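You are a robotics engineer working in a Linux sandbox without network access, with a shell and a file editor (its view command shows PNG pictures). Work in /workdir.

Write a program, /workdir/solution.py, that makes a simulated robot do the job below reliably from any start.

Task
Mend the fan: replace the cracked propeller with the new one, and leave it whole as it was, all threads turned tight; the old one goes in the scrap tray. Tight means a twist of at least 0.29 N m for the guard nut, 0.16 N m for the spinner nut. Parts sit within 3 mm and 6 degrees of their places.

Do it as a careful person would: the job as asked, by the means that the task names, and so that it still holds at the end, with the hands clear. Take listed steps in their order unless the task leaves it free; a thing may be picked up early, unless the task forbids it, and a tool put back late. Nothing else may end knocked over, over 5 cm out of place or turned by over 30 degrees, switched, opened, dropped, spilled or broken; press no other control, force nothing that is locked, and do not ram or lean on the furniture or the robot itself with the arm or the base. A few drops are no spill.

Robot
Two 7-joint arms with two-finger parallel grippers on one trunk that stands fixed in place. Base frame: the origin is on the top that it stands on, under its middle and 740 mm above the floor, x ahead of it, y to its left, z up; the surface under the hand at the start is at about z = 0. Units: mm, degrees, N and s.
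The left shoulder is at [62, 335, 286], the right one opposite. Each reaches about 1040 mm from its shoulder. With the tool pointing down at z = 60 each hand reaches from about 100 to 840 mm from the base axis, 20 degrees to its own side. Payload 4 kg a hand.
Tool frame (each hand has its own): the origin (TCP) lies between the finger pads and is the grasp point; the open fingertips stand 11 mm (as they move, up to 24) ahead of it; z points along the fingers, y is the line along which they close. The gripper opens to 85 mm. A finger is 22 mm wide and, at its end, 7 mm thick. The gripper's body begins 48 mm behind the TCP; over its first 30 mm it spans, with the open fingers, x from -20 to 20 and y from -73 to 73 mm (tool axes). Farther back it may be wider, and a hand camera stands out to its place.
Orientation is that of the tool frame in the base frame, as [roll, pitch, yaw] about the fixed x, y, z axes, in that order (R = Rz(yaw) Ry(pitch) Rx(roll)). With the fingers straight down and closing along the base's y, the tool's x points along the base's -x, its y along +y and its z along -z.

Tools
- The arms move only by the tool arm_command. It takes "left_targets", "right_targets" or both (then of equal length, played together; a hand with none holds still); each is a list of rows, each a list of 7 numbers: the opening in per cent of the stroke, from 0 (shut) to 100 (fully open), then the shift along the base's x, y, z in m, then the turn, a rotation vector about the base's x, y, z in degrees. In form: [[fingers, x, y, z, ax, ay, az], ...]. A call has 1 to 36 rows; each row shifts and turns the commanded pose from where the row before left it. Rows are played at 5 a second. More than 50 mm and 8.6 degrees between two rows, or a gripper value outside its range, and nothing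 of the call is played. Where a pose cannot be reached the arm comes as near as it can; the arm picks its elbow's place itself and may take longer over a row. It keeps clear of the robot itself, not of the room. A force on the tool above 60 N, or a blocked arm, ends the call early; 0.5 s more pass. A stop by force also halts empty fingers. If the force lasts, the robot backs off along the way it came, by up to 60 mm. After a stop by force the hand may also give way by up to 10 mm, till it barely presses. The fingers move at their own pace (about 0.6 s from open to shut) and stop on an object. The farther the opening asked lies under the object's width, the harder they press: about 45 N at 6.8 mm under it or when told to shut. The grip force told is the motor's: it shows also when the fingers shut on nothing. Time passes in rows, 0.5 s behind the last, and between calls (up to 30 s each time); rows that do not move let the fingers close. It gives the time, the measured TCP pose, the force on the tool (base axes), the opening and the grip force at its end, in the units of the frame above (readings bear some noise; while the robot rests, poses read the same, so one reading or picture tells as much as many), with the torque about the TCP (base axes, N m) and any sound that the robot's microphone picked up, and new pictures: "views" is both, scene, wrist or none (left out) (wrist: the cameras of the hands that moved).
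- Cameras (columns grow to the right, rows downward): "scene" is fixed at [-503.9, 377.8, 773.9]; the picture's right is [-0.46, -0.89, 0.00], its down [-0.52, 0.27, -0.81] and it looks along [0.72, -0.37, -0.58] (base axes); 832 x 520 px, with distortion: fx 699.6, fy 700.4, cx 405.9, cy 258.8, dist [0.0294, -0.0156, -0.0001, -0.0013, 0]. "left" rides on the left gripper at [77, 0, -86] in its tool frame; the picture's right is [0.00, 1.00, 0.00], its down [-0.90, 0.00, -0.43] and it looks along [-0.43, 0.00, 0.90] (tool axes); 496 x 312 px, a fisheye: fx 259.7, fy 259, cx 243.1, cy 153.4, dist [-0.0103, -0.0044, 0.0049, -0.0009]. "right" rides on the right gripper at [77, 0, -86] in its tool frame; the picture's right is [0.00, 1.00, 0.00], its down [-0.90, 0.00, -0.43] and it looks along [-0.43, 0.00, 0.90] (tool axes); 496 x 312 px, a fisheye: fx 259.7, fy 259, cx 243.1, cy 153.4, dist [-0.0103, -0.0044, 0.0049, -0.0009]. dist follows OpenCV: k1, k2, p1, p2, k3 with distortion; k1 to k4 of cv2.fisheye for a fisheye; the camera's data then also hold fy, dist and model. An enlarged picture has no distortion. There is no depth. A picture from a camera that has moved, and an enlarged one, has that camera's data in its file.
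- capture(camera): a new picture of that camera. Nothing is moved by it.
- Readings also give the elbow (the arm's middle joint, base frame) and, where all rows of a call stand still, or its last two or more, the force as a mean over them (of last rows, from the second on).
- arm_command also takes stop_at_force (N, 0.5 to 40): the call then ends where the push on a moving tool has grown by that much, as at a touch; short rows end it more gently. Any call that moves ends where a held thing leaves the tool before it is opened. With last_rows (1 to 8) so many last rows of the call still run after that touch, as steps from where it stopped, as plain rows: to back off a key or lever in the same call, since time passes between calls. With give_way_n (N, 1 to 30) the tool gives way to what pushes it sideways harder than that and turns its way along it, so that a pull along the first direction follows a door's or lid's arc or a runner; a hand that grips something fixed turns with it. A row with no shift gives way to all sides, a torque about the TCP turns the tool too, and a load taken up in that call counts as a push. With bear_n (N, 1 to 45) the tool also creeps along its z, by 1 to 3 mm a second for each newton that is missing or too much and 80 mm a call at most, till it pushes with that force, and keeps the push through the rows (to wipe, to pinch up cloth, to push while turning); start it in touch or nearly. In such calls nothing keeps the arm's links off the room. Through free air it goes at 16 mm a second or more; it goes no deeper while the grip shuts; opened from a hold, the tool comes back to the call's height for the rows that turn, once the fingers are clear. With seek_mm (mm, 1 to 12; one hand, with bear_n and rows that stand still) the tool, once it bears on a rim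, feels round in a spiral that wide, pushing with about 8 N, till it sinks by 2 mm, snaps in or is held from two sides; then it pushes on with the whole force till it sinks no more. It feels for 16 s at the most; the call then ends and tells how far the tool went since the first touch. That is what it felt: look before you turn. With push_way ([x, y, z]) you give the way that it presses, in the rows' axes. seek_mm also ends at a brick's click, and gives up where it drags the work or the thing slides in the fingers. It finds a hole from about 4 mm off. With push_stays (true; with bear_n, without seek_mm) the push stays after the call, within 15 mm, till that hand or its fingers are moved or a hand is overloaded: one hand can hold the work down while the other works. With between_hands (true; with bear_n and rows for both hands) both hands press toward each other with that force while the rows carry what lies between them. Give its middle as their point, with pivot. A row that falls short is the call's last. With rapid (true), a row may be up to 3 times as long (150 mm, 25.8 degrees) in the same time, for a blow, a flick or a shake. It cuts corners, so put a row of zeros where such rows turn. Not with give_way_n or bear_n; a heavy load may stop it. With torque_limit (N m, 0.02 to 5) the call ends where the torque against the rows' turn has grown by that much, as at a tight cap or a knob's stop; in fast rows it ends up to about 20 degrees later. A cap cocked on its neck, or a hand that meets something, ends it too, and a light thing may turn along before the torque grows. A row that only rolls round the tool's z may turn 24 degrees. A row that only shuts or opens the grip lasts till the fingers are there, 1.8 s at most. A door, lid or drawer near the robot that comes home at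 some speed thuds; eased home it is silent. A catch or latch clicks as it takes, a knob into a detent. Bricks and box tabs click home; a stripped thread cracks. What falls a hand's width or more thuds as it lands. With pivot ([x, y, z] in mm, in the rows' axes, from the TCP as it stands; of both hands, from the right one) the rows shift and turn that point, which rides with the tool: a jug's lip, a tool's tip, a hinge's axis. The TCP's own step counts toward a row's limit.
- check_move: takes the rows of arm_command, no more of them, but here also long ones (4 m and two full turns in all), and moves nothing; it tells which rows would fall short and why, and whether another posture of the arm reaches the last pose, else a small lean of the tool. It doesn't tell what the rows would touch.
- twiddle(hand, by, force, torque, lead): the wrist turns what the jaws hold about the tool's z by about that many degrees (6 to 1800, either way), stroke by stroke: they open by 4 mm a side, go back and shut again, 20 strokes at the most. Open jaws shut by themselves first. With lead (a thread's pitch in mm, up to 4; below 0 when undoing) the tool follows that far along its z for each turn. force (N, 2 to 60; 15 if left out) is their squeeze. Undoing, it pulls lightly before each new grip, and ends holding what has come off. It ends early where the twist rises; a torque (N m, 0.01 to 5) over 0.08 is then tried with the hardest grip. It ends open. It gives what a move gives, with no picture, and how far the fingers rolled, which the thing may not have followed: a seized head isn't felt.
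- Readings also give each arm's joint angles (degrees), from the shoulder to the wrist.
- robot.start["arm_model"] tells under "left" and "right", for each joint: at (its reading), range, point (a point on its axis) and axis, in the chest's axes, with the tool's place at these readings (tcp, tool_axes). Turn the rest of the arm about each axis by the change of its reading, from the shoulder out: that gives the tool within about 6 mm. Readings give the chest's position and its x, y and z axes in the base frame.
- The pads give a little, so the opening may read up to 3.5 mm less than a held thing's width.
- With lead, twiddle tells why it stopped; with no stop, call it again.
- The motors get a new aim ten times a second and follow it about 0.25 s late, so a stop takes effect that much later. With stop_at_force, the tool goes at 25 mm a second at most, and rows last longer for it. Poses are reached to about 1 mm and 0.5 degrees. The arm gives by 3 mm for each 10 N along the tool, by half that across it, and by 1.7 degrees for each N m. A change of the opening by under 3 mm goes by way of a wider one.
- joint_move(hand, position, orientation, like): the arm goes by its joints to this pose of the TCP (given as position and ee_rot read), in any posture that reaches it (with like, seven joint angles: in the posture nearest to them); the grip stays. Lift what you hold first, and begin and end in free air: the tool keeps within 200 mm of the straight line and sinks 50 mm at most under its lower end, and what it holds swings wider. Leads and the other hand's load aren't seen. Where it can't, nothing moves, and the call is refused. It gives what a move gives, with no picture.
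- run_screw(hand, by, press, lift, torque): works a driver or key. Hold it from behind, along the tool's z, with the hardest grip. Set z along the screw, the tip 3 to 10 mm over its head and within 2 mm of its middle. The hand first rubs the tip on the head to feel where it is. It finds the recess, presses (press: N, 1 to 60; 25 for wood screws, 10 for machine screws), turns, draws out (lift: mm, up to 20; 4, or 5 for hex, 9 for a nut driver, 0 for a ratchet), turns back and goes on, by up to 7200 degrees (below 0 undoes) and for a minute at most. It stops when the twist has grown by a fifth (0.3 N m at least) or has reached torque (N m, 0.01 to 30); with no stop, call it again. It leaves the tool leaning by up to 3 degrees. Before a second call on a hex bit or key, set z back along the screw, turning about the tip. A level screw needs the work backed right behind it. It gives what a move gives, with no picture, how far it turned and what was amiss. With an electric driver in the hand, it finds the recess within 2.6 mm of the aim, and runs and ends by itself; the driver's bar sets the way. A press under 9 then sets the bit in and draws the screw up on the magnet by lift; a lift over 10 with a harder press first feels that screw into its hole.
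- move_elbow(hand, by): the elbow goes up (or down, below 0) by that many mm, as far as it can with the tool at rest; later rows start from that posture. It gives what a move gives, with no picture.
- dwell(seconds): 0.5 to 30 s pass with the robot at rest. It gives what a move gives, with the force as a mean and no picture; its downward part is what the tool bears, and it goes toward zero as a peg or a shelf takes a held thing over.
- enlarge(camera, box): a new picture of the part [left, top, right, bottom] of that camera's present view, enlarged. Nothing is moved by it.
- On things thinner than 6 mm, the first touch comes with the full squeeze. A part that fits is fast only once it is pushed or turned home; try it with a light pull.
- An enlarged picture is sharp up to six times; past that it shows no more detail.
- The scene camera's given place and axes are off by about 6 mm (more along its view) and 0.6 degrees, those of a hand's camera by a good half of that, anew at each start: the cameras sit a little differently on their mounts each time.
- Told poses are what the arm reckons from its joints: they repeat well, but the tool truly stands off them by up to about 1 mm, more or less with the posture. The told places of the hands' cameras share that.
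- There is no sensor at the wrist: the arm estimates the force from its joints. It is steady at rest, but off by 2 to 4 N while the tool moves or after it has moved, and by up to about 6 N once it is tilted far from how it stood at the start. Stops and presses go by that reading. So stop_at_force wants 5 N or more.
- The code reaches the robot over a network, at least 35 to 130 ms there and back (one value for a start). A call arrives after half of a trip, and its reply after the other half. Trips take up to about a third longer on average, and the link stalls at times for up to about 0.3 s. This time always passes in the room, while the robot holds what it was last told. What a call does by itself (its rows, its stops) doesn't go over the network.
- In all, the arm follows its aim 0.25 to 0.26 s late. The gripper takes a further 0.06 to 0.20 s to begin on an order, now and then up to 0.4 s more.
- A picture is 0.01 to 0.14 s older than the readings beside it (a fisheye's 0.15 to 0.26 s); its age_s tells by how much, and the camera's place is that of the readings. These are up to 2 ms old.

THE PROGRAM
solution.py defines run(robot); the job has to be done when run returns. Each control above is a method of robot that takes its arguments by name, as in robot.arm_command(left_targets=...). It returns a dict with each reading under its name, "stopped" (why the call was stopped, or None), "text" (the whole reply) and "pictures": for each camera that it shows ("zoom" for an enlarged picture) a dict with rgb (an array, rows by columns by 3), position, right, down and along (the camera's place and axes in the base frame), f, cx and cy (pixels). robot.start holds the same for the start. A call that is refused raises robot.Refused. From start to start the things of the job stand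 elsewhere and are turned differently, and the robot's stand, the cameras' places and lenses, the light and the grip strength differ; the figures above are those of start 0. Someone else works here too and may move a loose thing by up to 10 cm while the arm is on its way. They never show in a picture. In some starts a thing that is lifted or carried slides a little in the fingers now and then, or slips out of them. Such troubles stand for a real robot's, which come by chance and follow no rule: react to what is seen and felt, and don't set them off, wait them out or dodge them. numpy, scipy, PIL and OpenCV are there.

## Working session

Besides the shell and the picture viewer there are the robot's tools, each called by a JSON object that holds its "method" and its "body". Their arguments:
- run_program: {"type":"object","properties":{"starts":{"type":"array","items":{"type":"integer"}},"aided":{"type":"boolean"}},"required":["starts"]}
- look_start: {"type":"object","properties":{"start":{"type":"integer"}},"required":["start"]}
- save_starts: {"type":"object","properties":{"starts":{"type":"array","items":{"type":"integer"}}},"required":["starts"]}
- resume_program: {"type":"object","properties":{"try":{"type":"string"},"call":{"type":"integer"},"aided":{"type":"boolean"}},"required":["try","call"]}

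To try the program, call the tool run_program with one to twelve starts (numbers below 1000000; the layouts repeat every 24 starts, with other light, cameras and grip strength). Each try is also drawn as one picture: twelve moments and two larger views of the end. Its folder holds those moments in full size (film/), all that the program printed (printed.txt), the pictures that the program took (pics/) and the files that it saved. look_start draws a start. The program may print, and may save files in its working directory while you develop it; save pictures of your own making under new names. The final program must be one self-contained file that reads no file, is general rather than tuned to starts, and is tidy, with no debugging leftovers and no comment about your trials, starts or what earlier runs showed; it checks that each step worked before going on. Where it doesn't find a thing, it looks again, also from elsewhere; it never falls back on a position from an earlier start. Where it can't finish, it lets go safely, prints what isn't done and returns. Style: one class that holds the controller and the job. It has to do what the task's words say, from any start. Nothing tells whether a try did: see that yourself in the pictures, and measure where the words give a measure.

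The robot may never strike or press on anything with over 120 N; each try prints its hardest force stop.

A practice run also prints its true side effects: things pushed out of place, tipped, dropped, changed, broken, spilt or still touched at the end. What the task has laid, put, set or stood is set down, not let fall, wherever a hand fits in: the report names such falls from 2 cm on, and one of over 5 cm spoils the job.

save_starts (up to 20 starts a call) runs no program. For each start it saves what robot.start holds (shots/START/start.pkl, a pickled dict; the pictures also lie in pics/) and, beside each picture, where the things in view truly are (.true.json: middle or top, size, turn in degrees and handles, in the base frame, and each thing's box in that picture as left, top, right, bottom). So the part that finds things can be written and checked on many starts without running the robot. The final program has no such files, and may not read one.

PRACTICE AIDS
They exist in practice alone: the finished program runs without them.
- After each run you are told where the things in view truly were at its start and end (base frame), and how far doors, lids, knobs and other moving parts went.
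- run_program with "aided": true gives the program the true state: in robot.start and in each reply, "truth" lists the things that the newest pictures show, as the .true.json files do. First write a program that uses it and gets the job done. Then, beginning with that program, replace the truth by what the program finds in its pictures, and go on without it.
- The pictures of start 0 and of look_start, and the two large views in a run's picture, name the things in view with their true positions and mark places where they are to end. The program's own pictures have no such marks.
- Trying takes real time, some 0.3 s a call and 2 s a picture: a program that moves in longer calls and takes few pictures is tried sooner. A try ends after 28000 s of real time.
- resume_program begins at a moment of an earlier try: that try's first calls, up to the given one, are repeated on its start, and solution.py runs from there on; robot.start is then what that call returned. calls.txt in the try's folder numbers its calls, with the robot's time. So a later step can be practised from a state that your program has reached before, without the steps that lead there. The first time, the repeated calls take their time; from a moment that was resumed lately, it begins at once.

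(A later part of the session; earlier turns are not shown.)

```bash
cd /workdir && sed -n 400,900p p2_job.py
```

```text
        if name == 'tray':
            found = [xy for quality, xy in find_tray(pic, near, reach) if quality > 0.88]
        elif name in COLOURS and reach > 50:
            found = [xy for quality, xy, _ in find_propellers(pic, near, reach, COLOURS[name], level) if quality > 0.6]
        elif name in (*COLOURS, 'washer'):
            found = find_bores(pic, near, reach, z, 'pale' if name == 'washer' else 'warm')
        elif name == 'dome':
            found = find_round(pic, near, reach, KNOB_RADIUS, z, 'orange')
        elif name == 'spinner nut':
            found = find_round(pic, near, reach, NUT_RADIUS, z, 'red')
        else:
            others = [xy for other, xy in self.where.items() if other != name and other in PINS]
            found = [xy for xy in find_round(pic, near, reach, PIN_RADIUS, z, 'orange')
                     if nearest(others, xy, 10) is None]
        return sorted((xy for xy in found if norm(xy - near) <= reach), key=lambda xy: norm(xy - near))

    def search(self, name, first):
        """Place of the tray or of a propeller that lies flat."""
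        for xy, pic in self.lookouts(first, 300):
            for found in self.sightings(pic, name, xy, 350):
                return found
        raise RuntimeError(f'the {name} is not in sight')

    def find_closely(self, hand, name, xy, level=0, reach=25):
        """Axis of the upright part that stands under the hand, or None."""
        pic = self.look(hand, at(xy, level + part(name).mark), 45)
        return next(iter(self.sightings(pic, name, xy, reach, level)), None)

    # Holding things

    def check_load(self, hand):
        load = self.load[hand]
        if load and self.width(hand) < 2:
            self.release(hand)
            self.astray.append(load.name)
            raise RuntimeError(f'the {load.name} slipped from the fingers')

    def close_on(self, hand, name, foot, width, tilt=0):
        """Shuts the fingers on a part whose foot is at that point, and notes how it is held."""
        gap = self.gap[hand]
        self.grip(hand, 0)
        if not (width - 3 < self.width(hand) < width + 5 if width else self.width(hand) > 3):
            self.grip(hand, gap)
            raise RuntimeError(f'the fingers did not shut on the {name}')
        position, rotation = self.pose(hand)
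        self.load[hand] = SimpleNamespace(name=name, gap=gap, tilt=tilt, square=bool(width),
                                          turn=self.turn.get(name, 0) - yaw_of(rotation),
                                          foot=rotation.inv().apply(foot - position) * (1, 0, 1))

    def foot(self, hand):
        position, rotation = self.pose(hand)
        return position + rotation.apply(self.load[hand].foot)

    def release(self, hand):
        """Notes where the load is left."""
        load = self.load[hand]
        self.where[load.name] = self.foot(hand)[:2]
        self.turn[load.name] = yaw_of(self.pose(hand)[1]) + load.turn
        self.load[hand] = None

    def let_go(self, hand):
        """Opens the fingers and draws them back."""
        gap = self.load[hand].gap
        self.release(hand)
        self.grip(hand, gap)
        position, rotation = self.aim[hand]
        self.move(hand, position - rotation.apply((0, 0, 45)), step=15)

    def reach_for(self, hand, name, foot, rotation, tilt=0):
        """Comes down on an upright part from just above it and takes hold."""
        size = part(name)
        position = foot + (size.bite + abs(tilt) / 8) * UP - rotation.apply(BITE)
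        self.settle(hand, position + (size.top - size.bite + 14) * UP, rotation)
        if self.lower(hand, position[2]) > 2.5:
            raise RuntimeError(f'the fingers met something above the {name}')
        self.settle(hand, position, rotation)
        self.close_on(hand, name, foot, size.width, tilt)

    def lift(self, hand, by):
        self.move(hand, self.aim[hand][0] + by * UP, step=5)

    def choose(self, name, places, hands=HANDS, tilts=(0, -8, -15, -22)):
        """The hand and the tilt of the tool that serve best for an upright part at all the places."""
        options = []
        for hand in hands:
            for tilt in tilts:
                merits = [self.stance(hand, foot + part(name).bite * UP, tilt=tilt)[0] for foot in places]
                far = max(norm(foot[:2] - BASE[hand]) for foot in places)
                felt = (hand, name) in self.seats
                options.append((min(merits) - 2 * abs(tilt) - far / 10 + 40 * felt, hand, tilt))
        merit, hand, tilt = max(options)
        if merit < -170:
            raise RuntimeError(f'no hand can reach the {name}')
        return hand, tilt

    def pick_up(self, name, goal, hands=HANDS, tilts=(0, -8, -15, -22)):
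        """Picks an upright part off the table for a goal; returns the hand that has it."""
        size, xy = part(name), self.where[name]
        self.astray.append(name)
        hand, tilt = self.choose(name, [at(xy, 0), goal], hands, tilts)
        rotation = self.stance(hand, at(xy, size.bite), tilt=tilt)[1]
        self.gap[hand] = size.gap
        self.fly(hand, at(xy, size.bite + 45) - rotation.apply(BITE), rotation)
        seen = self.find_closely(hand, name, xy)
        if seen is not None and norm(seen - xy) > 4:
            self.move(hand, self.aim[hand][0] + at(seen - xy, 0))
            xy = self.where[name] = seen
            seen = self.find_closely(hand, name, xy)
        if seen is None or norm(seen - xy) > 4:
            raise RuntimeError(f'the {name} does not stand where it did')
        foot = at(seen, 0) + rotation.apply(self.bias.get((hand, name), np.zeros(3)))
        self.reach_for(hand, name, foot, rotation, tilt)
        self.astray.remove(name)
        self.lift(hand, 12)
        return hand

    def put_down(self, hand, spot=None, level=0):
        """Sets the load down at a place, or else on a free patch of the table."""
        load = self.load[hand]
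        if spot is None:
            spot = self.free_spot(hand, load.name, self.foot(hand)[:2], load.tilt)[1]
        rotation = None if spot is None else self.stance(hand, at(spot, level), load.foot, load.tilt)[1]
        if rotation is None:
            raise RuntimeError(f'there is no place for the {load.name}')
        position = at(spot, level) - rotation.apply(load.foot)
        self.fly(hand, position + (22 if load.square and not level else 45) * UP, rotation)
        self.move(hand, self.aim[hand][0] + at(position - self.pose(hand)[0], 0))
        if self.lower(hand, position[2] - 8) > (20 if load.square else 45):
            self.bare &= ~self.near(spot, part(load.name).radius + 30)
            raise RuntimeError(f'something is in the way of the {load.name}')
        self.let_go(hand)
        foot = self.where[load.name]
        seen = self.find_closely(hand, load.name, foot, level) if load.square else None
        if seen is None:
            self.astray.append(load.name)
        elif norm(seen - foot) < 3:
            self.bias[hand, load.name] = rotation.inv().apply(at(foot - seen, 0))

    def fit(self, hand, foot, rotation):
        """Lowers the load into its seat, feeling for the way in if it lands on a rim."""
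        load = self.load[hand]
        size, snaps = part(load.name), load.name in PINS
        force, beyond = (18, 12) if snaps else (6, 3)
        position = foot - rotation.apply(load.foot)
        above = position + (size.entry + 8) * UP

        def pushed_home():
            short = self.lower(hand, position[2] - beyond, force) - beyond
            return 'snap' in self.heard if snaps else short < size.play

        self.fly(hand, above, rotation)
        for _ in range(3):
            self.settle(hand, above, rotation)
            self.heard = ''
            if pushed_home():
                return
            self.follow(hand, [self.aim[hand]] * 2, bear_n=force + 4, seek_mm=6)
            if pushed_home():
                return
        self.settle(hand, above, rotation)
        raise RuntimeError(f'the {load.name} does not go into its place')

    # Taking the fan apart

    def pin_stance(self, name):
        """Place of a pin in the fan, and the tool's rotation and tilt there: the fingers shut along the rim."""
        hand = self.main
        bearing = self.lugs[hand] + 90 * PINS.index(name)
        xy = self.seats.get((hand, name), self.axis[hand] + PIN_CIRCLE * unit(bearing))
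        options = [(*self.stance(hand, at(xy, 117), BITE, tilt, (bearing, bearing + 180)), tilt)
                   for tilt in (0, -12, 12)]
        merit, rotation, tilt = max(options, key=lambda option: min(option[0], -8) - abs(option[2]) / 4)
        if rotation is None:
            raise RuntimeError(f'the {hand} hand cannot reach the hole of {name}')
        return xy, rotation, tilt

    def take_hold(self, name, hand, tilt=0):
        """Grips a part that sits in the fan."""
        size = part(name)
        if name in PINS:
            xy, rotation, tilt = self.pin_stance(name)
        else:
            xy = self.axis[hand]
            rotation = self.stance(hand, at(xy, size.seat + size.bite), tilt=tilt)[1]
        self.gap[hand] = size.gap
        self.fly(hand, at(xy, max(size.seat + size.top, 130) + 25) - rotation.apply(BITE), rotation)
        if name in PINS:
            seen = self.find_closely(hand, name, xy, size.seat, 8)
            xy = xy if seen is None else seen
        self.reach_for(hand, name, at(xy, size.seat), rotation, tilt)
        self.seats.setdefault((hand, name), self.foot(hand)[:2])

    def twiddle(self, hand, name, **arguments):
        """Turns the nut between the fingers; returns why that stopped, if it did."""
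        self.load[hand] = None
        reply = self.call('twiddle', hand=hand, force=30, **arguments)
        self.aim[hand], self.gap[hand] = self.pose(hand), min(self.width(hand), 85)
        if name in self.built and self.width(hand) < part(name).width - 4:
            self.built.remove(name)
            self.where[name] = self.fan
            self.astray.append(name)
            raise RuntimeError(f'the {name} is no longer between the fingers')
        return reply['stopped'] or ''

    def unscrew(self, hand, name):
        """Turns the nut till it comes off. The turning also tells where the axis truly is."""
        load, (position, rotation), felt = self.load[hand], self.pose(hand), []
        for turns in range(2, 20, 2):
            stop = self.twiddle(hand, name, by=-720, lead=-THREADS[name][0])
            felt.append(self.pose(hand)[0][:2])
            self.axis[hand] = self.seats[hand, name] = np.mean(felt, axis=0)
            if 'come off' in stop:
                self.gap[hand], self.load[hand] = 0, load
                load.foot[0] = 0
                return
            self.swing(hand, at(self.axis[hand], position[2] + min(turns, 5) - 1), rotation)
        raise RuntimeError(f'the {name} does not come off')

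    def take_off(self, name):
        """Takes the topmost part off the fan and sets it down; the cracked propeller goes in the tray."""
        hand, tilt, size = self.main, 0, part(name)
        if name == 'dome':
            hand = max(HANDS, key=lambda hand: self.free_spot(hand, name, self.fan)[0])
            self.turn[name] = self.lugs[hand]
        elif name == 'old propeller':
            self.where['tray'] = self.search('tray', self.where['tray'])
            hand, tilt = self.choose(name, [at(self.fan, size.seat), at(self.where['tray'], TRAY_FLOOR)])
        self.take_hold(name, hand, tilt)
        if name in THREADS:
            self.tight = [other for other in self.tight if other != name]
            self.unscrew(hand, name)
        self.built.remove(name)
        self.lift(hand, size.entry + 8)
        if name == 'old propeller':
            self.put_down(hand, self.where['tray'], TRAY_FLOOR)
        else:
            self.put_down(hand)

    def scrap(self):
        """Makes sure that the cracked propeller lies in the tray."""
        name = 'old propeller'
        self.where['tray'] = self.search('tray', self.where['tray'])
        self.where[name] = self.search(name, self.where[name])
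        self.scrapped = norm(self.where[name] - self.where['tray']) < 30
        if not self.scrapped:
            self.put_down(self.pick_up(name, at(self.where['tray'], TRAY_FLOOR)), self.where['tray'], TRAY_FLOOR)

    # Building it up

    def tighten(self, name):
        """Turns a nut on till its twist reaches the torque."""
        hand, (lead, torque) = self.main, THREADS[name]
        if not self.load[hand]:
            self.take_hold(name, hand)
        rotation = self.aim[hand][1]
        for _ in range(12):
            if 'torque asked' in self.twiddle(hand, name, by=360, lead=lead, torque=torque):
                self.move(hand, at(self.axis[hand], 185), step=15)
                self.tight.append(name)
                return
            self.swing(hand, at(self.axis[hand], self.pose(hand)[0][2]), rotation)
        raise RuntimeError(f'the {name} does not come tight')

    def dome_stance(self, hand, foot):
        """The tool's rotation that brings the lugs of the held dome over the holes, each over its own if it can."""
        load, held, rotation = self.load[hand], self.foot(hand), self.pose(hand)[1]
        lugs = find_lugs(self.look(hand), held[:2], held[2] + 4)
        if lugs is None:
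            raise RuntimeError('the lugs of the dome do not show')
        load.turn += wrap(lugs - yaw_of(rotation) - load.turn, 90)
        options = [(*self.stance(hand, foot, load.foot, load.tilt, [self.lugs[hand] - load.turn + quarter]), quarter)
                   for quarter in (0, 90, 180, 270)]
        return max(options, key=lambda option: option[0] + 25 * (option[2] == 0))[1]

    def put_on(self, name):
        """Takes a part from the table to its place in the fan."""
        size = part(name)
        if name in PINS:
            xy, rotation, tilt = self.pin_stance(name)
            hand = self.pick_up(name, at(xy, size.seat), [self.main], [tilt])
        else:
            hand = self.pick_up(name, at(self.fan, size.seat))
            load, xy = self.load[hand], self.seats.get((hand, name), self.axis[hand])
            rotation = (self.dome_stance(hand, at(xy, size.seat)) if name == 'dome' else
                        self.stance(hand, at(xy, size.seat), load.foot, load.tilt)[1])
        self.fit(hand, at(xy, size.seat), rotation)
        self.built.append(name)
        if name in THREADS and hand == self.main:
            del self.where[name]
            self.tighten(name)
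        else:
            self.let_go(hand)
            del self.where[name]

    def inspect(self):
        """Looks the finished fan and the tray over."""
        hand = self.main
        self.gap[hand] = 85
        self.fly(hand, at(self.fan, 330), down(heading(self.fan - BASE[hand])))
        if find_knob(self.look(hand), self.axis[hand], 4) is None:
            raise RuntimeError('the dome does not show in its place')
        self.scrapped, self.inspected = False, True

#RESCUE
    # The job

    def next_step(self):
        """Title and method of what has to be done next, or None."""
        if self.fan is None:
            return 'find the fan', self.survey
        for hand in HANDS:
            if hand not in self.axis:
                return f'gauge the {hand} hand', partial(self.gauge, hand)
            if self.load[hand]:
                return f'set the {self.load[hand].name} down', partial(self.put_down, hand)
        if not {'tray', 'new propeller'} <= {*self.where, *self.built}:
            return 'find the tray and the new propeller', self.find_loose_things
        for name in self.astray:
            if name not in self.buried or not self.built:
                return f'recover the {name}', partial(self.recover, name)
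        if self.buried or self.built != WHOLE_FAN[:len(self.built)]:
            return f'take the {self.built[-1]} off', partial(self.take_off, self.built[-1])
        if not self.scrapped:
            return 'scrap the old propeller', self.scrap
        for name in THREADS:
            if name not in self.tight and name in ('guard nut', *self.built):
                return f'tighten the {name}', partial(self.tighten, name)
        if self.built != WHOLE_FAN:
            name = WHOLE_FAN[len(self.built)]
            return f'put the {name} on', partial(self.put_on, name)
        return None if self.inspected else ('look the fan over', self.inspect)

    def attempt(self, title, step):
        try:
            step()
        except (RuntimeError, self.robot.Refused) as setback:
            print(f'{title}: {setback}')
            self.setbacks[title] += 1

    def run(self):
        for _ in range(MOST_STEPS):
            step = self.next_step()
            if step is None or self.setbacks[step[0]] >= TRIES:
                break
            self.attempt(*step)
        step = self.next_step()
        for hand in HANDS:
            if self.load[hand]:
                self.attempt('let go', partial(self.put_down, hand))
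            self.attempt('clear the hands', partial(self.rest, hand))
        if step is None:
            print('The fan is mended.')
        else:
            missing = ', '.join(name for name in WHOLE_FAN if name not in self.built) or 'nothing'
            print(f'Not done: {step[0]} and what follows. Not on the fan: {missing}.')


def run(robot):
    FanMender(robot).run()
```

```bash
cd /workdir && cat p1_vision.py
```

```text
"""Mends the cabin fan: swaps its cracked propeller for the new one and rebuilds it."""
from collections import Counter, namedtuple
from functools import partial
from types import SimpleNamespace

import cv2
import numpy as np
from scipy.ndimage import gaussian_filter1d, maximum_filter
from scipy.optimize import least_squares
from scipy.spatial.transform import Rotation as Rot

# Lengths are in mm and angles in degrees. A profile lists (radius, height) of a round part.
KNOB_RADIUS, KNOB_TOP = 21.0, 167.5
PIN_RADIUS, PIN_TOP = 7.9, 123.0
PIN_CIRCLE = 101.8
NUT_RADIUS = 14.8
BORE_RADIUS = 3.5
TRAY_SIDE = 192.0
FINGER_ROW = 186


def wrap(angle, period=360):
    return (angle + period / 2) % period - period / 2


def heading(v):
    return float(np.degrees(np.arctan2(v[1], v[0])))


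def unit(angle):
    return np.array([np.cos(np.radians(angle)), np.sin(np.radians(angle))])


def norm(v):
    return float(np.linalg.norm(v))


def at(xy, z):
    return np.array([xy[0], xy[1], z], float)


def down(yaw, tilt=0.0):
    """Fingers down with the camera side towards yaw; tilt swings the fingers to that side."""
    return Rot.from_euler('ZXY', [yaw, 180, tilt], degrees=True)


def frame(x, z):
    return Rot.from_matrix(np.column_stack([x, np.cross(z, x), z]))


def project(pic, points):
    """Pixels of base-frame points in a picture; points out of its field land far outside."""
    q = np.asarray(points, float) - pic['position']
    x, y, z = q @ pic['right'], q @ pic['down'], q @ pic['along']
    r = np.hypot(x, y) + 1e-9
    angle = np.arctan2(r, z)
    k = pic.get('dist')
    if pic.get('model') == 'fisheye':
        gain = angle * (1 + sum(c * angle ** (2 * i + 2) for i, c in enumerate(k))) / r
    else:
        gain = 1 / np.maximum(z, 1e-6)
        if k is not None and len(k):
            gain = gain * (1 + k[0] * (r * gain) ** 2 + k[1] * (r * gain) ** 4)
    uv = np.stack([pic['f'] * gain * x + pic['cx'], pic.get('fy', pic['f']) * gain * y + pic['cy']], -1)
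    return np.where((angle < (1.1 if pic.get('model') == 'fisheye' else 0.8))[..., None], uv, -1e4)


def white_balance(rgb):
    """Gains that turn a picture's pale parts grey."""
    pixels = rgb.reshape(-1, 3).astype(np.float32)
    top = pixels.max(1)
    pale = pixels[(top > 90) & (top < 250) & (np.ptp(pixels, axis=1) < 0.25 * top)]
    grey = np.median(pale / pale.mean(1, keepdims=True), axis=0) if len(pale) > 500 else np.ones(3)
    return (1 / grey).astype(np.float32)


def sample(pic, xy, z):
    """Colours that a picture shows at a grid of points on the level z, and which of them it shows."""
    uv = project(pic, np.dstack([xy, np.full(xy.shape[:2], z)])).astype(np.float32)
    rows, columns = pic['rgb'].shape[:2]
    seen = (uv[..., 0] > 1) & (uv[..., 0] < columns - 2) & (uv[..., 1] > 1) & (uv[..., 1] < rows - 2)
    rgb = cv2.remap(pic['rgb'].astype(np.float32), uv[..., 0], uv[..., 1], cv2.INTER_LINEAR)
    return rgb * pic['gains'] * seen[..., None], seen


def grid(centre, half, step):
    offsets = np.arange(-half, half + step / 2, step)
    return np.stack(np.meshgrid(centre[0] + offsets, centre[1] + offsets), -1)


def plan_view(pic, centre, half, z, step):
    """The picture laid on the level z: the cells' colours, and their x and y."""
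    xy = grid(centre, half, step)
    return sample(pic, xy, z)[0], xy


def coloured(rgb, colour):
    """Mask of a colour: orange (knob, pins), lemon (new propeller), ochre (old one), warm, red or pale."""
    r, g, b = rgb[..., 0], rgb[..., 1], rgb[..., 2]
    if colour == 'red':
        return (r - np.maximum(g, b) > 0.3 * r + 6) & (g - b < 0.3 * (r - b))
    if colour == 'pale':
        return (np.ptp(rgb, axis=-1) < 0.16 * rgb.max(-1)) & (g > 70)
    hue = 60 * (g - b) / np.maximum(r - b, 1)
    low, high, purity = {'orange': (28, 50.5, 0.4), 'lemon': (46, 68, 0.5), 'ochre': (34, 60, 0.33),
                         'warm': (28, 68, 0.3)}[colour]
    glare = (r > 232) & (hue < 68)  # it makes all of them yellower
    return (hue > low) & ((hue < high) | glare) & (r - b > purity * r + 6)


def warmth(rgb):
    return rgb[..., 0] - rgb[..., 2]


def blobs(mask, xy, least):
    """The patches of a mask that cover at least so many mm2, as arrays of their cells' x and y."""
    step = xy[0, 1, 0] - xy[0, 0, 0]
    count, labels, stats, _ = cv2.connectedComponentsWithStats(mask.astype(np.uint8))
    return [xy[labels == i] for i in range(1, count) if stats[i, cv2.CC_STAT_AREA] * step ** 2 >= least]


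def opened(mask, cells):
    kernel = cv2.getStructuringElement(cv2.MORPH_ELLIPSE, (cells, cells))
    return cv2.morphologyEx(mask.astype(np.uint8), cv2.MORPH_OPEN, kernel) > 0


def ring_mean(image, step, inner, outer, weight=None):
    """For each cell, the image's mean over a ring round it, if wanted weighted by the bearing."""
    x, y = np.moveaxis(grid((0, 0), step * np.ceil(outer / step), step), -1, 0)
    ring = (np.hypot(x, y) >= inner) & (np.hypot(x, y) <= outer)
    kernel = ring / ring.sum() * (weight(np.arctan2(y, x)) if weight else 1)
    return cv2.filter2D(image.astype(np.float32), -1, kernel.astype(np.float32), borderType=cv2.BORDER_CONSTANT)


def peaks(score, xy, least, apart):
    """Places where a score is the highest for so many cells round, the best first."""
    top = (score >= least) & (score == maximum_filter(score, 2 * apart + 1))
    return xy[top][np.argsort(-score[top])][:12]


def fit_circle(points):
    """Middle, radius and median miss of the circle through 2-D points, ignoring stray ones."""
    mean, keep = points.mean(0), np.ones(len(points), bool)
    p = points - mean
    for _ in range(5):
        a, b, c = np.linalg.lstsq(np.column_stack([2 * p[keep], np.ones(keep.sum())]),
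                                  (p[keep] ** 2).sum(1), rcond=None)[0]
        radius = np.sqrt(max(c + a * a + b * b, 0))
        miss = abs(np.linalg.norm(p - (a, b), axis=1) - radius)
        keep = miss <= 2.5 * np.median(miss)
    return mean + (a, b), radius, np.median(miss)


def trace_rim(pic, middle, radius, z, bearings, shade):
    """Middle of the circle of about that radius along which shade falls off outwards, or None."""
    for play in (0.4, 0.2):
        radii = radius * np.linspace(1 - play, 1 + play, int(200 * play))
        xy = middle + unit(bearings).T[:, None] * radii[:, None]
        rgb, seen = sample(pic, xy, z)
        edge = gaussian_filter1d(shade(rgb), 3, axis=1, order=1, mode='nearest').argmin(1)
        middle, size, miss = fit_circle(xy[np.arange(len(xy)), edge])
    return middle if seen.all() and abs(size / radius - 1) < 0.17 and miss < 0.035 * radius else None


def nearest(places, near, reach):
    places = [place for place in places if place is not None and norm(place - near) <= reach]
    return min(places, key=lambda place: norm(place - near), default=None)


def find_round(pic, near, reach, radius, z, colour):
    """Axes of the upright round parts of a colour that have their top edge on the level z.

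    Only the half of the outline away from the camera is traced: the rest is the part's side.
    """
    step = radius / 8
    rgb, xy = plan_view(pic, near, reach + 2 * radius, z, step)
    strength = warmth(rgb) * coloured(rgb, colour)
    score = ring_mean(strength, step, 0, radius) - ring_mean(strength, step, 1.4 * radius, 1.9 * radius)
    score /= ring_mean(rgb[..., 0], step, 0, radius) + 40
    found = []
    for guess in peaks(score, xy, 0.35, 12):
        away = heading(guess - pic['position'][:2])
        found.append(trace_rim(pic, guess, radius, z, away + np.arange(-100, 101, 4), warmth))
    return [axis for axis in found if axis is not None and norm(axis - near) <= reach]


def find_knob(pic, near, reach, z=KNOB_TOP):
    return nearest(find_round(pic, near, reach, KNOB_RADIUS, z, 'orange'), near, reach)


def find_pins(pic, axis):
    """The pin heads that stand round the fan's axis, whole quarter turns apart."""
    heads = [head for head in find_round(pic, axis, PIN_CIRCLE + 13, PIN_RADIUS, PIN_TOP, 'orange')
             if norm(head - axis) > PIN_CIRCLE - 13]
    return max(([head for head in heads if abs(wrap(heading(head - axis) - heading(first - axis), 90)) < 8]
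                for first in heads), key=len, default=[])


def find_bores(pic, near, reach, z, colour):
    """Middles of the dark bores in plain tops of a colour on the level z, the clearest first."""
    step = 0.5
    rgb, xy = plan_view(pic, near, reach + 10, z, step)
    light = np.log(rgb.mean(2) + 10)
    top = ring_mean(light, step, 5, 9)
    unrest = np.sqrt(np.maximum(ring_mean(light ** 2, step, 5, 9) - top ** 2, 0))
    score = top - ring_mean(light, step, 0, BORE_RADIUS) - 2 * unrest
    score *= ring_mean(coloured(rgb, colour), step, 5, 9) > 0.85

    def darkness(rgb):
        light = np.log(rgb.mean(2) + 10)
        return np.minimum(light[:, -1:] - light, 0.25)

    found = [trace_rim(pic, guess, BORE_RADIUS, z, np.arange(0, 360, 6), darkness)
             for guess in peaks(score, xy, 0.06, 20)]
    return [bore for bore in found if bore is not None and norm(bore - near) <= reach]


def find_lying_pins(pic, near, reach, z):
    """Pins that lie on their sides with their axes on the level z: (tip, direction of the head)."""
    step = max(0.2, reach / 250)
    rgb, xy = plan_view(pic, near, reach + 30, z, step)
    found = []
    for patch in blobs(opened(coloured(rgb, 'orange'), 3), xy, 190):
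        offsets = patch - patch.mean(0)
        far = np.linalg.norm(offsets, axis=1)
        way = unit(heading(offsets[far > far.max() - 2.5].mean(0)))
        along, across = offsets @ way, offsets @ (-way[1], way[0])
        shank = abs(along - along.max() + 5) < 2.5
        if 24 < np.ptp(along) < 36 and 13 < np.ptp(across) < 24 and shank.any() and np.ptp(across[shank]) < 9.5:
            tip = patch.mean(0) + way * along.max()
            if norm(tip - near) <= reach:
                found.append((tip, heading(-way)))
    return found


def sight_head(pic, near):
    """The ray (origin, direction) to the middle of the pin head that shows nearest a point, or None."""
    rgb = cv2.GaussianBlur(pic['rgb'] * pic['gains'], (0, 0), 1.5)
    pixels = np.dstack(np.indices(rgb.shape[:2])[::-1])
    scale = pic['f'] / ((near - pic['position']) @ pic['along'])
    mask = opened(coloured(rgb, 'orange'), 1 + 2 * int(6 * scale))
    middles = [patch.mean(0) for patch in blobs(mask, pixels, 180 * scale ** 2) if len(patch) < 380 * scale ** 2]
    middle = nearest(middles, project(pic, near), 12 * scale)
    if middle is None:
        return None
    right, below = (middle - (pic['cx'], pic['cy'])) / pic['f']
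    direction = pic['along'] + right * pic['right'] + below * pic['down']
    return pic['position'], direction / norm(direction)


def crossing(rays):
    """The point that lies nearest to all the rays."""
    across = [np.eye(3) - np.outer(direction, direction) for _, direction in rays]
    return np.linalg.solve(sum(across), sum(a @ origin for a, (origin, _) in zip(across, rays)))


def find_lugs(pic, axis, z):
    """Bearing, to a quarter turn, of the dome's four lugs on the level z, or None."""
    bearings = np.arange(0, 360, 0.5)
    xy = axis + unit(bearings).T[:, None] * np.linspace(PIN_CIRCLE - 1, PIN_CIRCLE + 5, 7)[:, None]
    rgb, seen = sample(pic, xy, z)
    light, seen = np.log(rgb.mean(2) + 10).mean(1), seen.all(1)
    contrast = (np.roll(light, 18) + np.roll(light, -18)) / 2 - light
    contrast *= seen & np.roll(seen, 18) & np.roll(seen, -18)
    score = gaussian_filter1d(contrast, 5, mode='wrap').reshape(4, -1).sum(0)
    return bearings[score.argmax()] if score.max() > 1 else None


def quarter_turn(angles):
    """Mean of angles that repeat every 90 degrees."""
    return heading(sum(unit(4 * a) for a in angles)) / 4


def find_fan(pic):
    """Sightings of a guard's knob with pins round it: (number of pins, axis)."""
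    return [(len(find_pins(pic, axis)), axis)
            for axis in find_round(pic, (200, 0), 700, KNOB_RADIUS, KNOB_TOP, 'orange')]


def corrected(pic, fault):
    """The picture with its camera shifted and turned by fault, given in the camera's own axes."""
    axes = np.column_stack([pic['right'], pic['down'], pic['along']])
    turned = axes @ Rot.from_rotvec(fault[3:], degrees=True).as_matrix()
    return {**pic, 'position': pic['position'] + axes @ fault[:3],
            'right': turned[:, 0], 'down': turned[:, 1], 'along': turned[:, 2]}


def calibrate(pics, near):
    """Fits a hand camera's fault and the fan's axis and pin angle to several views of the fan."""
    marks = []
    for pic in pics:
        knob = find_knob(pic, near, 30)
        if knob is not None:
            marks.append((pic, at(knob, KNOB_TOP), None))
            marks += [(pic, at(head, PIN_TOP), heading(head - knob)) for head in find_pins(pic, knob)]
    angles = [angle for _, _, angle in marks if angle is not None]
    if len(angles) < 6 or len(marks) < len(angles) + 3:
        return None

    def misses(x):
        out = [x[:3] / 12, x[3:6] / 1.2]
        for pic, point, angle in marks:
            true = corrected(pic, x[:6])
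            ray = sum(true[a] * ((point - pic['position']) @ pic[a]) for a in ('right', 'down', 'along'))
            hit = (true['position'] + ray * (point[2] - true['position'][2]) / ray[2])[:2]
            if angle is None:
                out.append(2 * (hit - x[6:8]))
            else:
                out.append(hit - x[6:8] - PIN_CIRCLE * unit(angle - wrap(angle - x[8], 90)))
        return np.concatenate(out)

    fit = least_squares(misses, [0] * 6 + [*near, quarter_turn(angles)], loss='soft_l1', f_scale=0.5)
    if np.median(abs(fit.fun)) > 0.8:
        return None
    return fit.x[:6], fit.x[6:8], fit.x[8]


def find_tray(pic, near, reach):
    """Sightings of the red scrap tray: (how whole it shows, middle)."""
    rgb, xy = plan_view(pic, near, reach + 150, 25, 3.0)
    sightings = []
    for patch in blobs(opened(coloured(rgb, 'red'), 3), xy, 9000):
        middle, sides, _ = cv2.minAreaRect(patch.astype(np.float32))
        if max(sides) < 1.3 * TRAY_SIDE:
            sightings.append((1 - max(abs(side / TRAY_SIDE - 1) for side in sides), np.array(middle)))
    return sightings


def find_propellers(pic, near, reach, colour, foot=0.0):
    """Sightings of a propeller: (how well three even blades show, hub, direction of a blade)."""
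    step = 2.0
    rgb, xy = plan_view(pic, near, reach + 100, foot + 13, step)
    mask = opened(coloured(rgb, colour), 3)
    cos = ring_mean(mask, step, 28, 70, lambda bearing: np.cos(3 * bearing))
    sin = ring_mean(mask, step, 28, 70, lambda bearing: np.sin(3 * bearing))
    score = np.hypot(cos, sin) / 0.3 * ring_mean(mask, step, 0, 14) - ring_mean(mask, step, 86, 100)
    i = np.unravel_index(score.argmax(), score.shape)
    return [(float(score[i]), xy[i], heading((cos[i], sin[i])) / 3)] if score[i] > 0.4 else []


def bare_table(pic, xy):
    """The cells that a hand camera's picture shows as one stretch of bare table under it.

    The table's edge may fade against a wall, so long straight edges are drawn on past their ends.
    """
    light = cv2.GaussianBlur(np.log(pic['rgb'].mean(2, dtype=np.float32) + 8), (0, 0), 1.3)
    slope = np.hypot(cv2.Sobel(light, cv2.CV_32F, 1, 0), cv2.Sobel(light, cv2.CV_32F, 0, 1)) / 8
    plain = (slope < 0.018) & coloured(pic['rgb'] * pic['gains'], 'pale')
    plain[FINGER_ROW:] = False
    bare = opened(sample({**pic, 'rgb': np.dstack([plain] * 3), 'gains': 1}, xy, 0)[0][..., 0] > 0.9, 9)
    bare = bare.astype(np.uint8)
    outline = cv2.dilate(bare, np.ones((5, 5), np.uint8)) - bare
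    lines = cv2.HoughLinesP(outline, 1, np.pi / 360, 44, minLineLength=48, maxLineGap=2)
    for first, last in np.reshape([] if lines is None else lines, (-1, 2, 2)):
        more = np.round((last - first) * 50 / norm(last - first)).astype(int)
        cv2.line(bare, (first - more).tolist(), (last + more).tolist(), 0, 2)
    labels = cv2.connectedComponents(bare)[1]
    under = labels[(bare > 0) & (np.linalg.norm(xy - pic['position'][:2], axis=2) < 220)]
    return labels == np.bincount(under).argmax() if len(under) else np.zeros(bare.shape, bool)
```

```bash
cd /workdir && cat p3_dev.py && cat lg.sh ctx.sh ed.py pv.py mont.py && grep -n "def " p2_v2.py
```

```text
# ---- development only ----
import pickle, traceback, sys, os
np.set_printoptions(precision=2, suppress=True, linewidth=200)
class Dev(FanMender):
    def __init__(s, robot):
        s.f = open('log.txt', 'w'); s.n = 0; s.np = 0; s.t = 0
        if RESUME: s.robot = robot; s.readings = dict(robot.start)
        else: super().__init__(robot)
    def log(s, *a):
        print(*a, file=s.f, flush=True)
    def call(s, control, **k):
        s.n += 1
        st = [f.name for f in traceback.extract_stack() if f.name not in ('call', 'follow', 'run', 'attempt', '<module>')][-4:]
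        try:
            r = super().call(control, **k)
        except Exception as e:
            s.log(s.n, control, 'REFUSED', e, st); raise
        s.t = r.get('time_s', s.t)
        h = k.get('hand') or k.get('camera') or ('left' if 'left_targets' in k else 'right')
        extra = [l for l in r['text'].split('\n') if not l.startswith(('stop', 'left_', 'right_', 'chest', 'time_s', 'left joints', 'right joints'))]
        opt = {a: b for a, b in k.items() if not a.endswith('targets') and a not in ('hand', 'camera', 'position', 'orientation', 'like')}
        if control in ('capture', 'enlarge'):
            s.np += 1
            s.log(s.n, control, h, '>'.join(st), 'pic', s.np)
            T = r.get('truth'); T = T['things'] if isinstance(T, dict) else T
            if T: s.log('      * ' + ' | '.join(f"{t['name'][:7]} {[int(v) for v in t['centre']]} {t['yaw']:.0f} t{t['tilt']}" for t in T if 'centre' in t and t['name'][:4] not in ('lowe', 'leaf', 'guar')))
        else:
            L = s.readings
            s.log(s.n, f"t={s.t}", control[:7], h[0], '>'.join(st), opt or '', 'p', L[h + '_position'], 'r', L[h + '_ee_rot'], 'F', L[h + '_wrist_force'], 'w', L[h + '_gripper_width'], 'q', [round(q) for q in L[h + '_joint angles']], ('STOP ' + str(r['stopped'])[:150]) if r.get('stopped') else '', extra or '')
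        return r
    def look(s, camera, point=None, half=None):
        pic = super().look(camera, point, half)
        meta = {k: v for k, v in pic.items() if k != 'rgb'}
        meta.update(point=point, half=half, pose=s.pose(camera) if camera != 'scene' else None)
        pickle.dump(meta, open(f'look{s.np:03d}.pkl', 'wb'))
        cv2.imwrite(f'look{s.np:03d}.png', pic['rgb'][..., ::-1])
        return pic
    def attempt(s, title, step):
        s.log('=====', title, 'wall', round(os.times().elapsed) % 100000, 't', s.t)
        s.title = title
        st = {k: v for k, v in s.__dict__.items() if k not in ('robot', 'f', 'views', 'steps')}
        st['views'] = []
        pickle.dump(st, open(f'state{s.n:04d}.pkl', 'wb'))
        def logged():
            try: step()
            except (RuntimeError, s.robot.Refused) as e:
                s.log('!!!!!', e); raise
        return super().attempt(title, logged)
    def gauge(s, hand):
        super().gauge(hand); s.log('   fit', s.fault[hand], s.axis[hand], s.lugs[hand])
    def put_down(s, hand, *a, **k):
        super().put_down(hand, *a, **k); s.log('   bias', {n: v for (h, n), v in s.bias.items()})
    def close_on(s, hand, name, foot, width, tilt=0):
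        super().close_on(hand, name, foot, width, tilt); s.log('   load', name, s.load[hand].foot, 'foot', foot)
def run(robot):
    d = Dev(robot)
    if RESUME:
        st = pickle.load(open(RESUME, 'rb')); now = d.readings
        d.__dict__.update(st); d.readings = now
        steps = d.steps(); i = [t for t, _ in steps].index(st['title'])
        d.steps = lambda: steps[i:i + COUNT]
    try:
        d.run()
    except Exception:
        d.log(traceback.format_exc()); print(traceback.format_exc()[-600:])
    print('calls', d.n, 'pics', d.np, 't', d.t)
#!/bin/bash
# lg.sh run 'from' 'to' : compact log
sed -n "/$2/,/${3:-NOTHINGHERE}/p" runs/$1*/log.txt | sed -E 's/(logged|_run_code)>//g; s/arm_com //; s/STOP stopped in row ([0-9]+) \([a-z]+ hand\): the force on the tool changed by as much as was asked[^[]*/TOUCH\1 /; s/stop_at_force/saf/; s/, /,/g; s/[a-z_]+>[a-z_]+>([a-z_]+>[a-z_]+)/\1/' | if [ -z "$T" ]; then grep -v '^      \*'; else cat; fi | cut -c1-${W:-200}
#!/bin/bash
# ctx.sh run regex before after
grep -v '^      \*' runs/$1*/log.txt | grep -m${5:-1} -B$3 -A$4 -E "$2" | sed -E 's/(logged|_run_code)>//g; s/arm_com //; s/STOP stopped in row ([0-9]+) \([a-z]+ hand\): the force on the tool changed by as much as was asked[^[]*/TOUCH\1 /; s/stop_at_force/saf/; s/, /,/g; s/[a-z_]+>[a-z_]+>([a-z_]+>[a-z_]+)/\1/; s/ q \[[^]]*\]//' | cut -c1-${W:-230}
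def ed(f,*pairs):
    s=open(f).read()
    for a,b in zip(pairs[::2],pairs[1::2]):
        assert s.count(a)==1,(s.count(a),a)
        s=s.replace(a,b)
    open(f,'w').write(s)
def between(f,a,b,new):
    s=open(f).read();i=s.index(a);j=s.index(b,i+1)
    open(f,'w').write(s[:i]+new+s[j:])
import pickle,cv2,numpy as np,sys
exec(open('p1_vision.py').read())
np.set_printoptions(precision=2,suppress=True,linewidth=200)
S=(27,28,30,33,34,37,40,43,45,46)
def load(s):
    d=pickle.load(open(f'runs/015_start{s}/data.pkl','rb'))
    for c,p in d['start'].items(): d['start_'+c]=p
    G={c:white_balance(p['rgb']) for c,p in d['start'].items()}
    for k in d:
        if k not in('start','truth'): d[k]['gains']=G[[c for c in G if c in k][0]]
    return d
import glob
def look(run,n):
    d=glob.glob(f'runs/{run}*')[0] if '/' not in run else run
    p=pickle.load(open(f'{d}/look{n:03d}.pkl','rb'));p['rgb']=cv2.imread(f'{d}/look{n:03d}.png')[...,::-1].copy();return p
import sys,cv2,numpy as np
def mont(files,out,cols=2,w=None):
    ims=[cv2.imread(f) if isinstance(f,str) else f for f in files]
    w=w or max(i.shape[1] for i in ims)
    ims=[cv2.resize(i,(w,int(i.shape[0]*w/i.shape[1])),interpolation=cv2.INTER_AREA if i.shape[1]>w else cv2.INTER_CUBIC) for i in ims]
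    for i,f in zip(ims,files):
        if isinstance(f,str): cv2.putText(i,f.split('/')[-1][:-4],(4,14),0,.45,(255,0,255),1)
    h=max(i.shape[0] for i in ims)
    ims=[np.pad(i,((0,h-i.shape[0]),(0,0),(0,0))) for i in ims]
    while len(ims)%cols: ims.append(np.zeros_like(ims[0]))
    cv2.imwrite(out,np.vstack([np.hstack(ims[k:k+cols]) for k in range(0,len(ims),cols)]))
if __name__=='__main__':
    mont(sys.argv[4:],sys.argv[1],int(sys.argv[2]),int(sys.argv[3]) or None)
34:def kind(name):
44:    def __init__(self, robot):
66:    def call(self, control, **arguments):
72:    def pose(self, hand):
76:    def width(self, hand):
79:    def look(self, camera, point=None, half=None):
96:    def follow(self, hand, poses, **options):
116:    def move(self, hand, position, rotation=None, step=40, **options):
126:    def settle(self, hand, position, rotation):
135:    def grip(self, hand, gap):
139:    def cruise(self, hand):
143:    def swing(self, hand, position, rotation):
154:        def place(share):
165:    def rise(self, hand):
170:    def fly(self, hand, position, rotation):
178:    def rest(self, hand):
194:    def lower(self, hand, z, force=6):
209:    def distance_from(self, taken):
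212:    def near(self, xy, radius):
215:    def map_table(self):
222:    def clearance(self, position, rotation):
232:    def stance(self, hand, point, offset, tilt=0, yaws=None):
247:    def free_spot(self, hand, name):
264:    def survey(self):
284:    def gauge(self, hand):
308:    def find_loose_things(self):
313:    def sightings(self, pic, name, near, reach):
333:    def search(self, name):
363:    def check_load(self, hand):
370:    def close_on(self, hand, name, foot, width, tilt=0):
380:    def foot(self, hand):
384:    def let_go(self, hand):
391:    def reach_for(self, hand, name, foot, rotation, tilt=0):
402:    def lift(self, hand, by):
405:    def choose(self, name, places, hands=HANDS):
418:    def pick_up(self, name, hands=HANDS):
437:    def find_closely(self, hand, name, xy):
452:    def put_down(self, hand, xy=None, level=0):
477:    def fit(self, hand, foot, rotation, play, force=6):
498:    def pin_stance(self, hand, name):
510:    def head_under(self, hand, xy):
514:    def meeting_poses(self, by_head, tilt):
523:    def draw_near(self, hand, position, rotation):
528:    def pull_pin(self, name):
554:    def pick_up_pin(self, hand, name):
585:    def push_pin(self, name):
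617:    def take_hold(self, name, hand, tilt=0):
628:    def take_off_dome(self):
636:    def twiddle(self, hand, **arguments):
643:    def unscrew_spinner_nut(self):
665:    def take_off_washer(self):
671:    def scrap_propeller(self):
679:    def tighten(self, hand, name, torque, lead, turns):
690:    def tighten_guard_nut(self):
695:    def slide_on(self, name, play):
703:    def fit_propeller(self):
706:    def fit_washer(self):
709:    def screw_on_spinner_nut(self):
714:    def fit_dome(self):
730:    def steps(self):
747:    def attempt(self, title, step):
757:    def empty_hands(self):
762:    def run(self):
771:def run(robot):
```

```bash
cd /workdir && python3 - <<'E'
import re
s=open('p2_v2.py').read()
a=s.index('    def meeting_poses') if '    def meeting_poses' in s else 0
print(s[a:a+9000])
E
ls; ls runs 2>/dev/null | tail -30
```

```text
    def meeting_poses(self, by_head, tilt):
        """Poses of the hands that hold a pin by its head and by its shank, square to each other."""
        side = SIDE[by_head]
        along, across = np.array([0, -side, -1]) / np.sqrt(2), np.array([0, side, -1]) / np.sqrt(2)
        offset = at(self.axis[OTHER[by_head]] - self.axis[by_head], 0)
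        rotation = frame((1, 0, 0), along) * Rot.from_euler('y', tilt, degrees=True)
        return ((MEETING - 22 * along - rotation.apply(BITE), rotation),
                (MEETING + offset - 17 * across, frame(-along, across)), along)

    def draw_near(self, hand, position, rotation):
        """Brings the second hand of a hand-over to just before its pose."""
        self.rise(hand)
        self.swing(hand, position - rotation.apply((0, 0, 70)), rotation)

    def pull_pin(self, name):
        """Pulls a pin; the other hand takes it by the shank and lays it on the table."""
        hand, helper = self.main, OTHER[self.main]
        if name in self.where:
            return
        xy, rotation, tilt = self.pin_stance(hand, name)
        self.gap[hand] = PARTS['pin'].gap
        self.fly(hand, at(xy, 150) - rotation.apply(BITE), rotation)
        xy = self.head_under(hand, xy)
        if xy is None:
            raise RuntimeError(f'{name} is not in sight')
        self.reach_for(hand, name, at(xy, PARTS['pin'].seat), rotation, tilt)
        self.seats[hand, name] = self.foot(hand)[:2]
        self.lift(hand, 25)
        mine, theirs, _ = self.meeting_poses(hand, tilt)
        self.fly(hand, *mine)
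        self.settle(hand, *mine)
        self.gap[helper] = 26
        self.draw_near(helper, *theirs)
        self.move(helper, theirs[0] - theirs[1].apply((0, 0, 20)))
        self.settle(helper, theirs[0] - theirs[1].apply((0, 0, 20)), theirs[1])
        self.move(helper, self.aim[helper][0] + theirs[1].apply((0, 0, 20)), step=10)
        self.close_on(helper, name, theirs[0] + theirs[1].apply(LYING_PIN), SHANK_WIDTH)
        self.let_go(hand)
        self.put_down(helper)

    def pick_up_pin(self, hand, name):
        """Takes a lying pin by the shank, with its head towards the camera."""
        for _ in range(2 * TRIES):
            tip, head = self.where[name], self.turn.get(name)
            rotation = self.stance(hand, at(tip, 0), LYING_PIN, yaws=None if head is None else [head])[1]
            if rotation is None:
                raise RuntimeError(f'the {hand} hand cannot reach {name}')
            self.gap[hand] = PARTS['pin'].gap
            above = at(tip, 45) - rotation.apply(LYING_PIN)
            if norm(above - self.aim[hand][0]) < 50:
                self.swing(hand, above, rotation)
            else:
                self.fly(hand, above, rotation)
            found = self.sightings(self.look(hand, at(tip, 8), 50), name, tip, 45)
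            if not found:
                self.where[name], self.turn[name] = self.search(name), None
                continue
            self.where[name], self.turn[name] = found[0]
            if head is not None and norm(found[0][0] - tip) < 6 and abs(wrap(found[0][1] - head)) < 10:
                break
        else:
            raise RuntimeError(f'{name} cannot be made out')
        tip, rotation = at(self.where[name], 0), down(self.turn[name])
        position = tip - rotation.apply(LYING_PIN)
        self.move(hand, position + 22 * UP, rotation)
        self.settle(hand, position + 22 * UP, rotation)
        self.lower(hand, position[2])
        self.settle(hand, position, rotation)
        self.close_on(hand, name, tip, SHANK_WIDTH)
        self.lift(hand, 15)

    def push_pin(self, name):
        """One hand fetches a pin; the other takes it by the head and snaps it into its hole."""
        hand, helper = self.main, OTHER[self.main]
        xy, upright, tilt = self.pin_stance(hand, name)
        (position, rotation), theirs, along = self.meeting_poses(hand, tilt)
        self.pick_up_pin(helper, name)
        self.fly(helper, *theirs)
        self.settle(helper, *theirs)
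        self.gap[hand] = PARTS['pin'].gap
        self.draw_near(hand, position, rotation)
        head, rays = position + rotation.apply((0, 0, 19)), []
        for aside in (-25, 25):
            self.move(hand, position + rotation.apply((0, aside, -30)))
            rays.append(sight_head(self.look(hand, head, 28), head))
        self.check_load(helper)
        if None in rays or norm(crossing(rays) - head) > 10:
            raise RuntimeError(f'{name} does not show in the fingers')
        position = crossing(rays) - rotation.apply((0, 0, 19))
        self.move(hand, position - rotation.apply((0, 0, 20)))
        self.settle(hand, position - rotation.apply((0, 0, 20)), rotation)
        self.move(hand, self.aim[hand][0] + rotation.apply((0, 0, 20)), step=10)
        self.close_on(hand, name, crossing(rays) + 23 * along, PARTS['pin'].width, tilt)
        self.let_go(helper)
        self.fit(hand, at(xy, PARTS['pin'].seat), upright, 1, force=18)
        del self.where[name]
        self.let_go(hand)
        head = self.head_under(hand, xy)
        if head is None or norm(head - xy) > 2:
            raise RuntimeError(f'{name} is not home')

    # The parts on the fan's axis

    def take_hold(self, name, hand, tilt=0):
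        """Grips a part that sits on the fan's axis."""
        part = PARTS[name]
        foot = at(self.axis[hand], part.seat)
        rotation = self.stance(hand, foot + part.bite * UP, BITE, tilt)[1]
        self.gap[hand] = part.gap
        self.fly(hand, at(foot, max(part.seat + part.top, 140) + 35) - rotation.apply(BITE), rotation)
        self.reach_for(hand, name, foot, rotation, tilt)
        self.seats[hand, name] = self.foot(hand)[:2]
        return rotation

    def take_off_dome(self):
        if 'dome' not in self.where:
            hand = max(HANDS, key=lambda hand: self.free_spot(hand, 'dome')[0])
            rotation = self.take_hold('dome', hand)
            self.load[hand].turn = self.lugs[hand] - heading(rotation.apply((1, 0, 0)))
            self.lift(hand, 30)
            self.put_down(hand)

    def twiddle(self, hand, **arguments):
        """Turns the nut between the fingers; returns why that stopped, if it did."""
        self.load[hand] = None
        reply = self.call('twiddle', hand=hand, force=30, **arguments)
        self.aim[hand], self.gap[hand] = self.pose(hand), min(self.width(hand), 85)
        return reply['stopped'] or ''

    def unscrew_spinner_nut(self):
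        hand, name = self.main, 'spinner nut'
        if name in self.where:
            return
        rotation = self.take_hold(name, hand)
        load = self.load[hand]
        height, felt = self.pose(hand)[0][2], []
        for turns in range(2, 20, 2):
            stop = self.twiddle(hand, by=-720, lead=-1.0)
            felt.append(self.pose(hand)[0][:2])
            self.axis[hand] = self.seats[hand, name] = np.mean(felt, axis=0)
            if 'come off' in stop:
                self.gap[hand], self.load[hand] = 0, load
                load.foot[0] = 0
                self.lift(hand, 15)
                self.put_down(hand)
                return
            position = at(self.axis[hand], height + min(turns, 5) - 1)
            self.swing(hand, position, rotation)
            self.settle(hand, position, rotation)
        raise RuntimeError('the spinner nut does not come off')

    def take_off_washer(self):
        if 'washer' not in self.where:
            self.take_hold('washer', self.main)
            self.lift(self.main, 25)
            self.put_down(self.main)

    def scrap_propeller(self):
        name, part = 'old propeller', PARTS['old propeller']
        self.where['tray'] = self.search('tray')
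        hand, tilt = self.choose(name, [at(self.fan, part.seat), at(self.where['tray'], 4)])
        self.take_hold(name, hand, tilt)
        self.lift(hand, 50)
        self.put_down(hand, self.where['tray'], 4)

    def tighten(self, hand, name, torque, lead, turns):
        """Turns a nut on till its twist reaches the torque."""
        rotation = self.aim[hand][1]
        for _ in range(turns):
            if 'torque asked' in self.twiddle(hand, by=360, lead=lead, torque=torque):
                return self.pose(hand)[0][2]
            position = at(self.axis[hand], self.pose(hand)[0][2])
            self.swing(hand, position, rotation)
            self.settle(hand, position, rotation)
        raise RuntimeError(f'the {name} does not come tight')

    def tighten_guard_nut(self):
        self.take_hold('guard nut', self.main)
        self.tighten(self.main, 'guard nut', GUARD_TORQUE, 1.5, 8)
        self.move(self.main, at(self.axis[self.main], 175), step=15)

    def slide_on(self, name, play):
        """Puts a part from the table on the shaft; returns the hand, which still holds it."""
        hand = self.pick_up(name)
        load, foot = self.load[hand], at(self.seats.get((hand, name), self.axis[hand]), PARTS[name].seat)
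        self.fit(hand,
__pycache__
build.sh
ctx.sh
dev2.py
devlib.py
ed.py
lg.sh
mk.sh
mk2.sh
mont.py
p1_vision.py
p2_job.py
p2_v1.py
p2_v2.py
p3_dev.py
pics
pv.py
runs
shots
solution.py
start0
t1.py
t10.py
t11.py
t2.py
t3.py
t4.py
t5.py
t6.py
t7.py
t8.py
t9.py
v
x1.py
012_start0
013_start0
014_start0
015_start27
015_start28
015_start30
015_start33
015_start34
015_start37
015_start40
015_start43
015_start45
015_start46
016_start0
017_start0
018_start0
019_start0
020_start27
020_start28
020_start30
020_start45
021_start30
022_start50
022_start54
022_start55
022_start57
022_start61
022_start64
022_start67
022_start70
```

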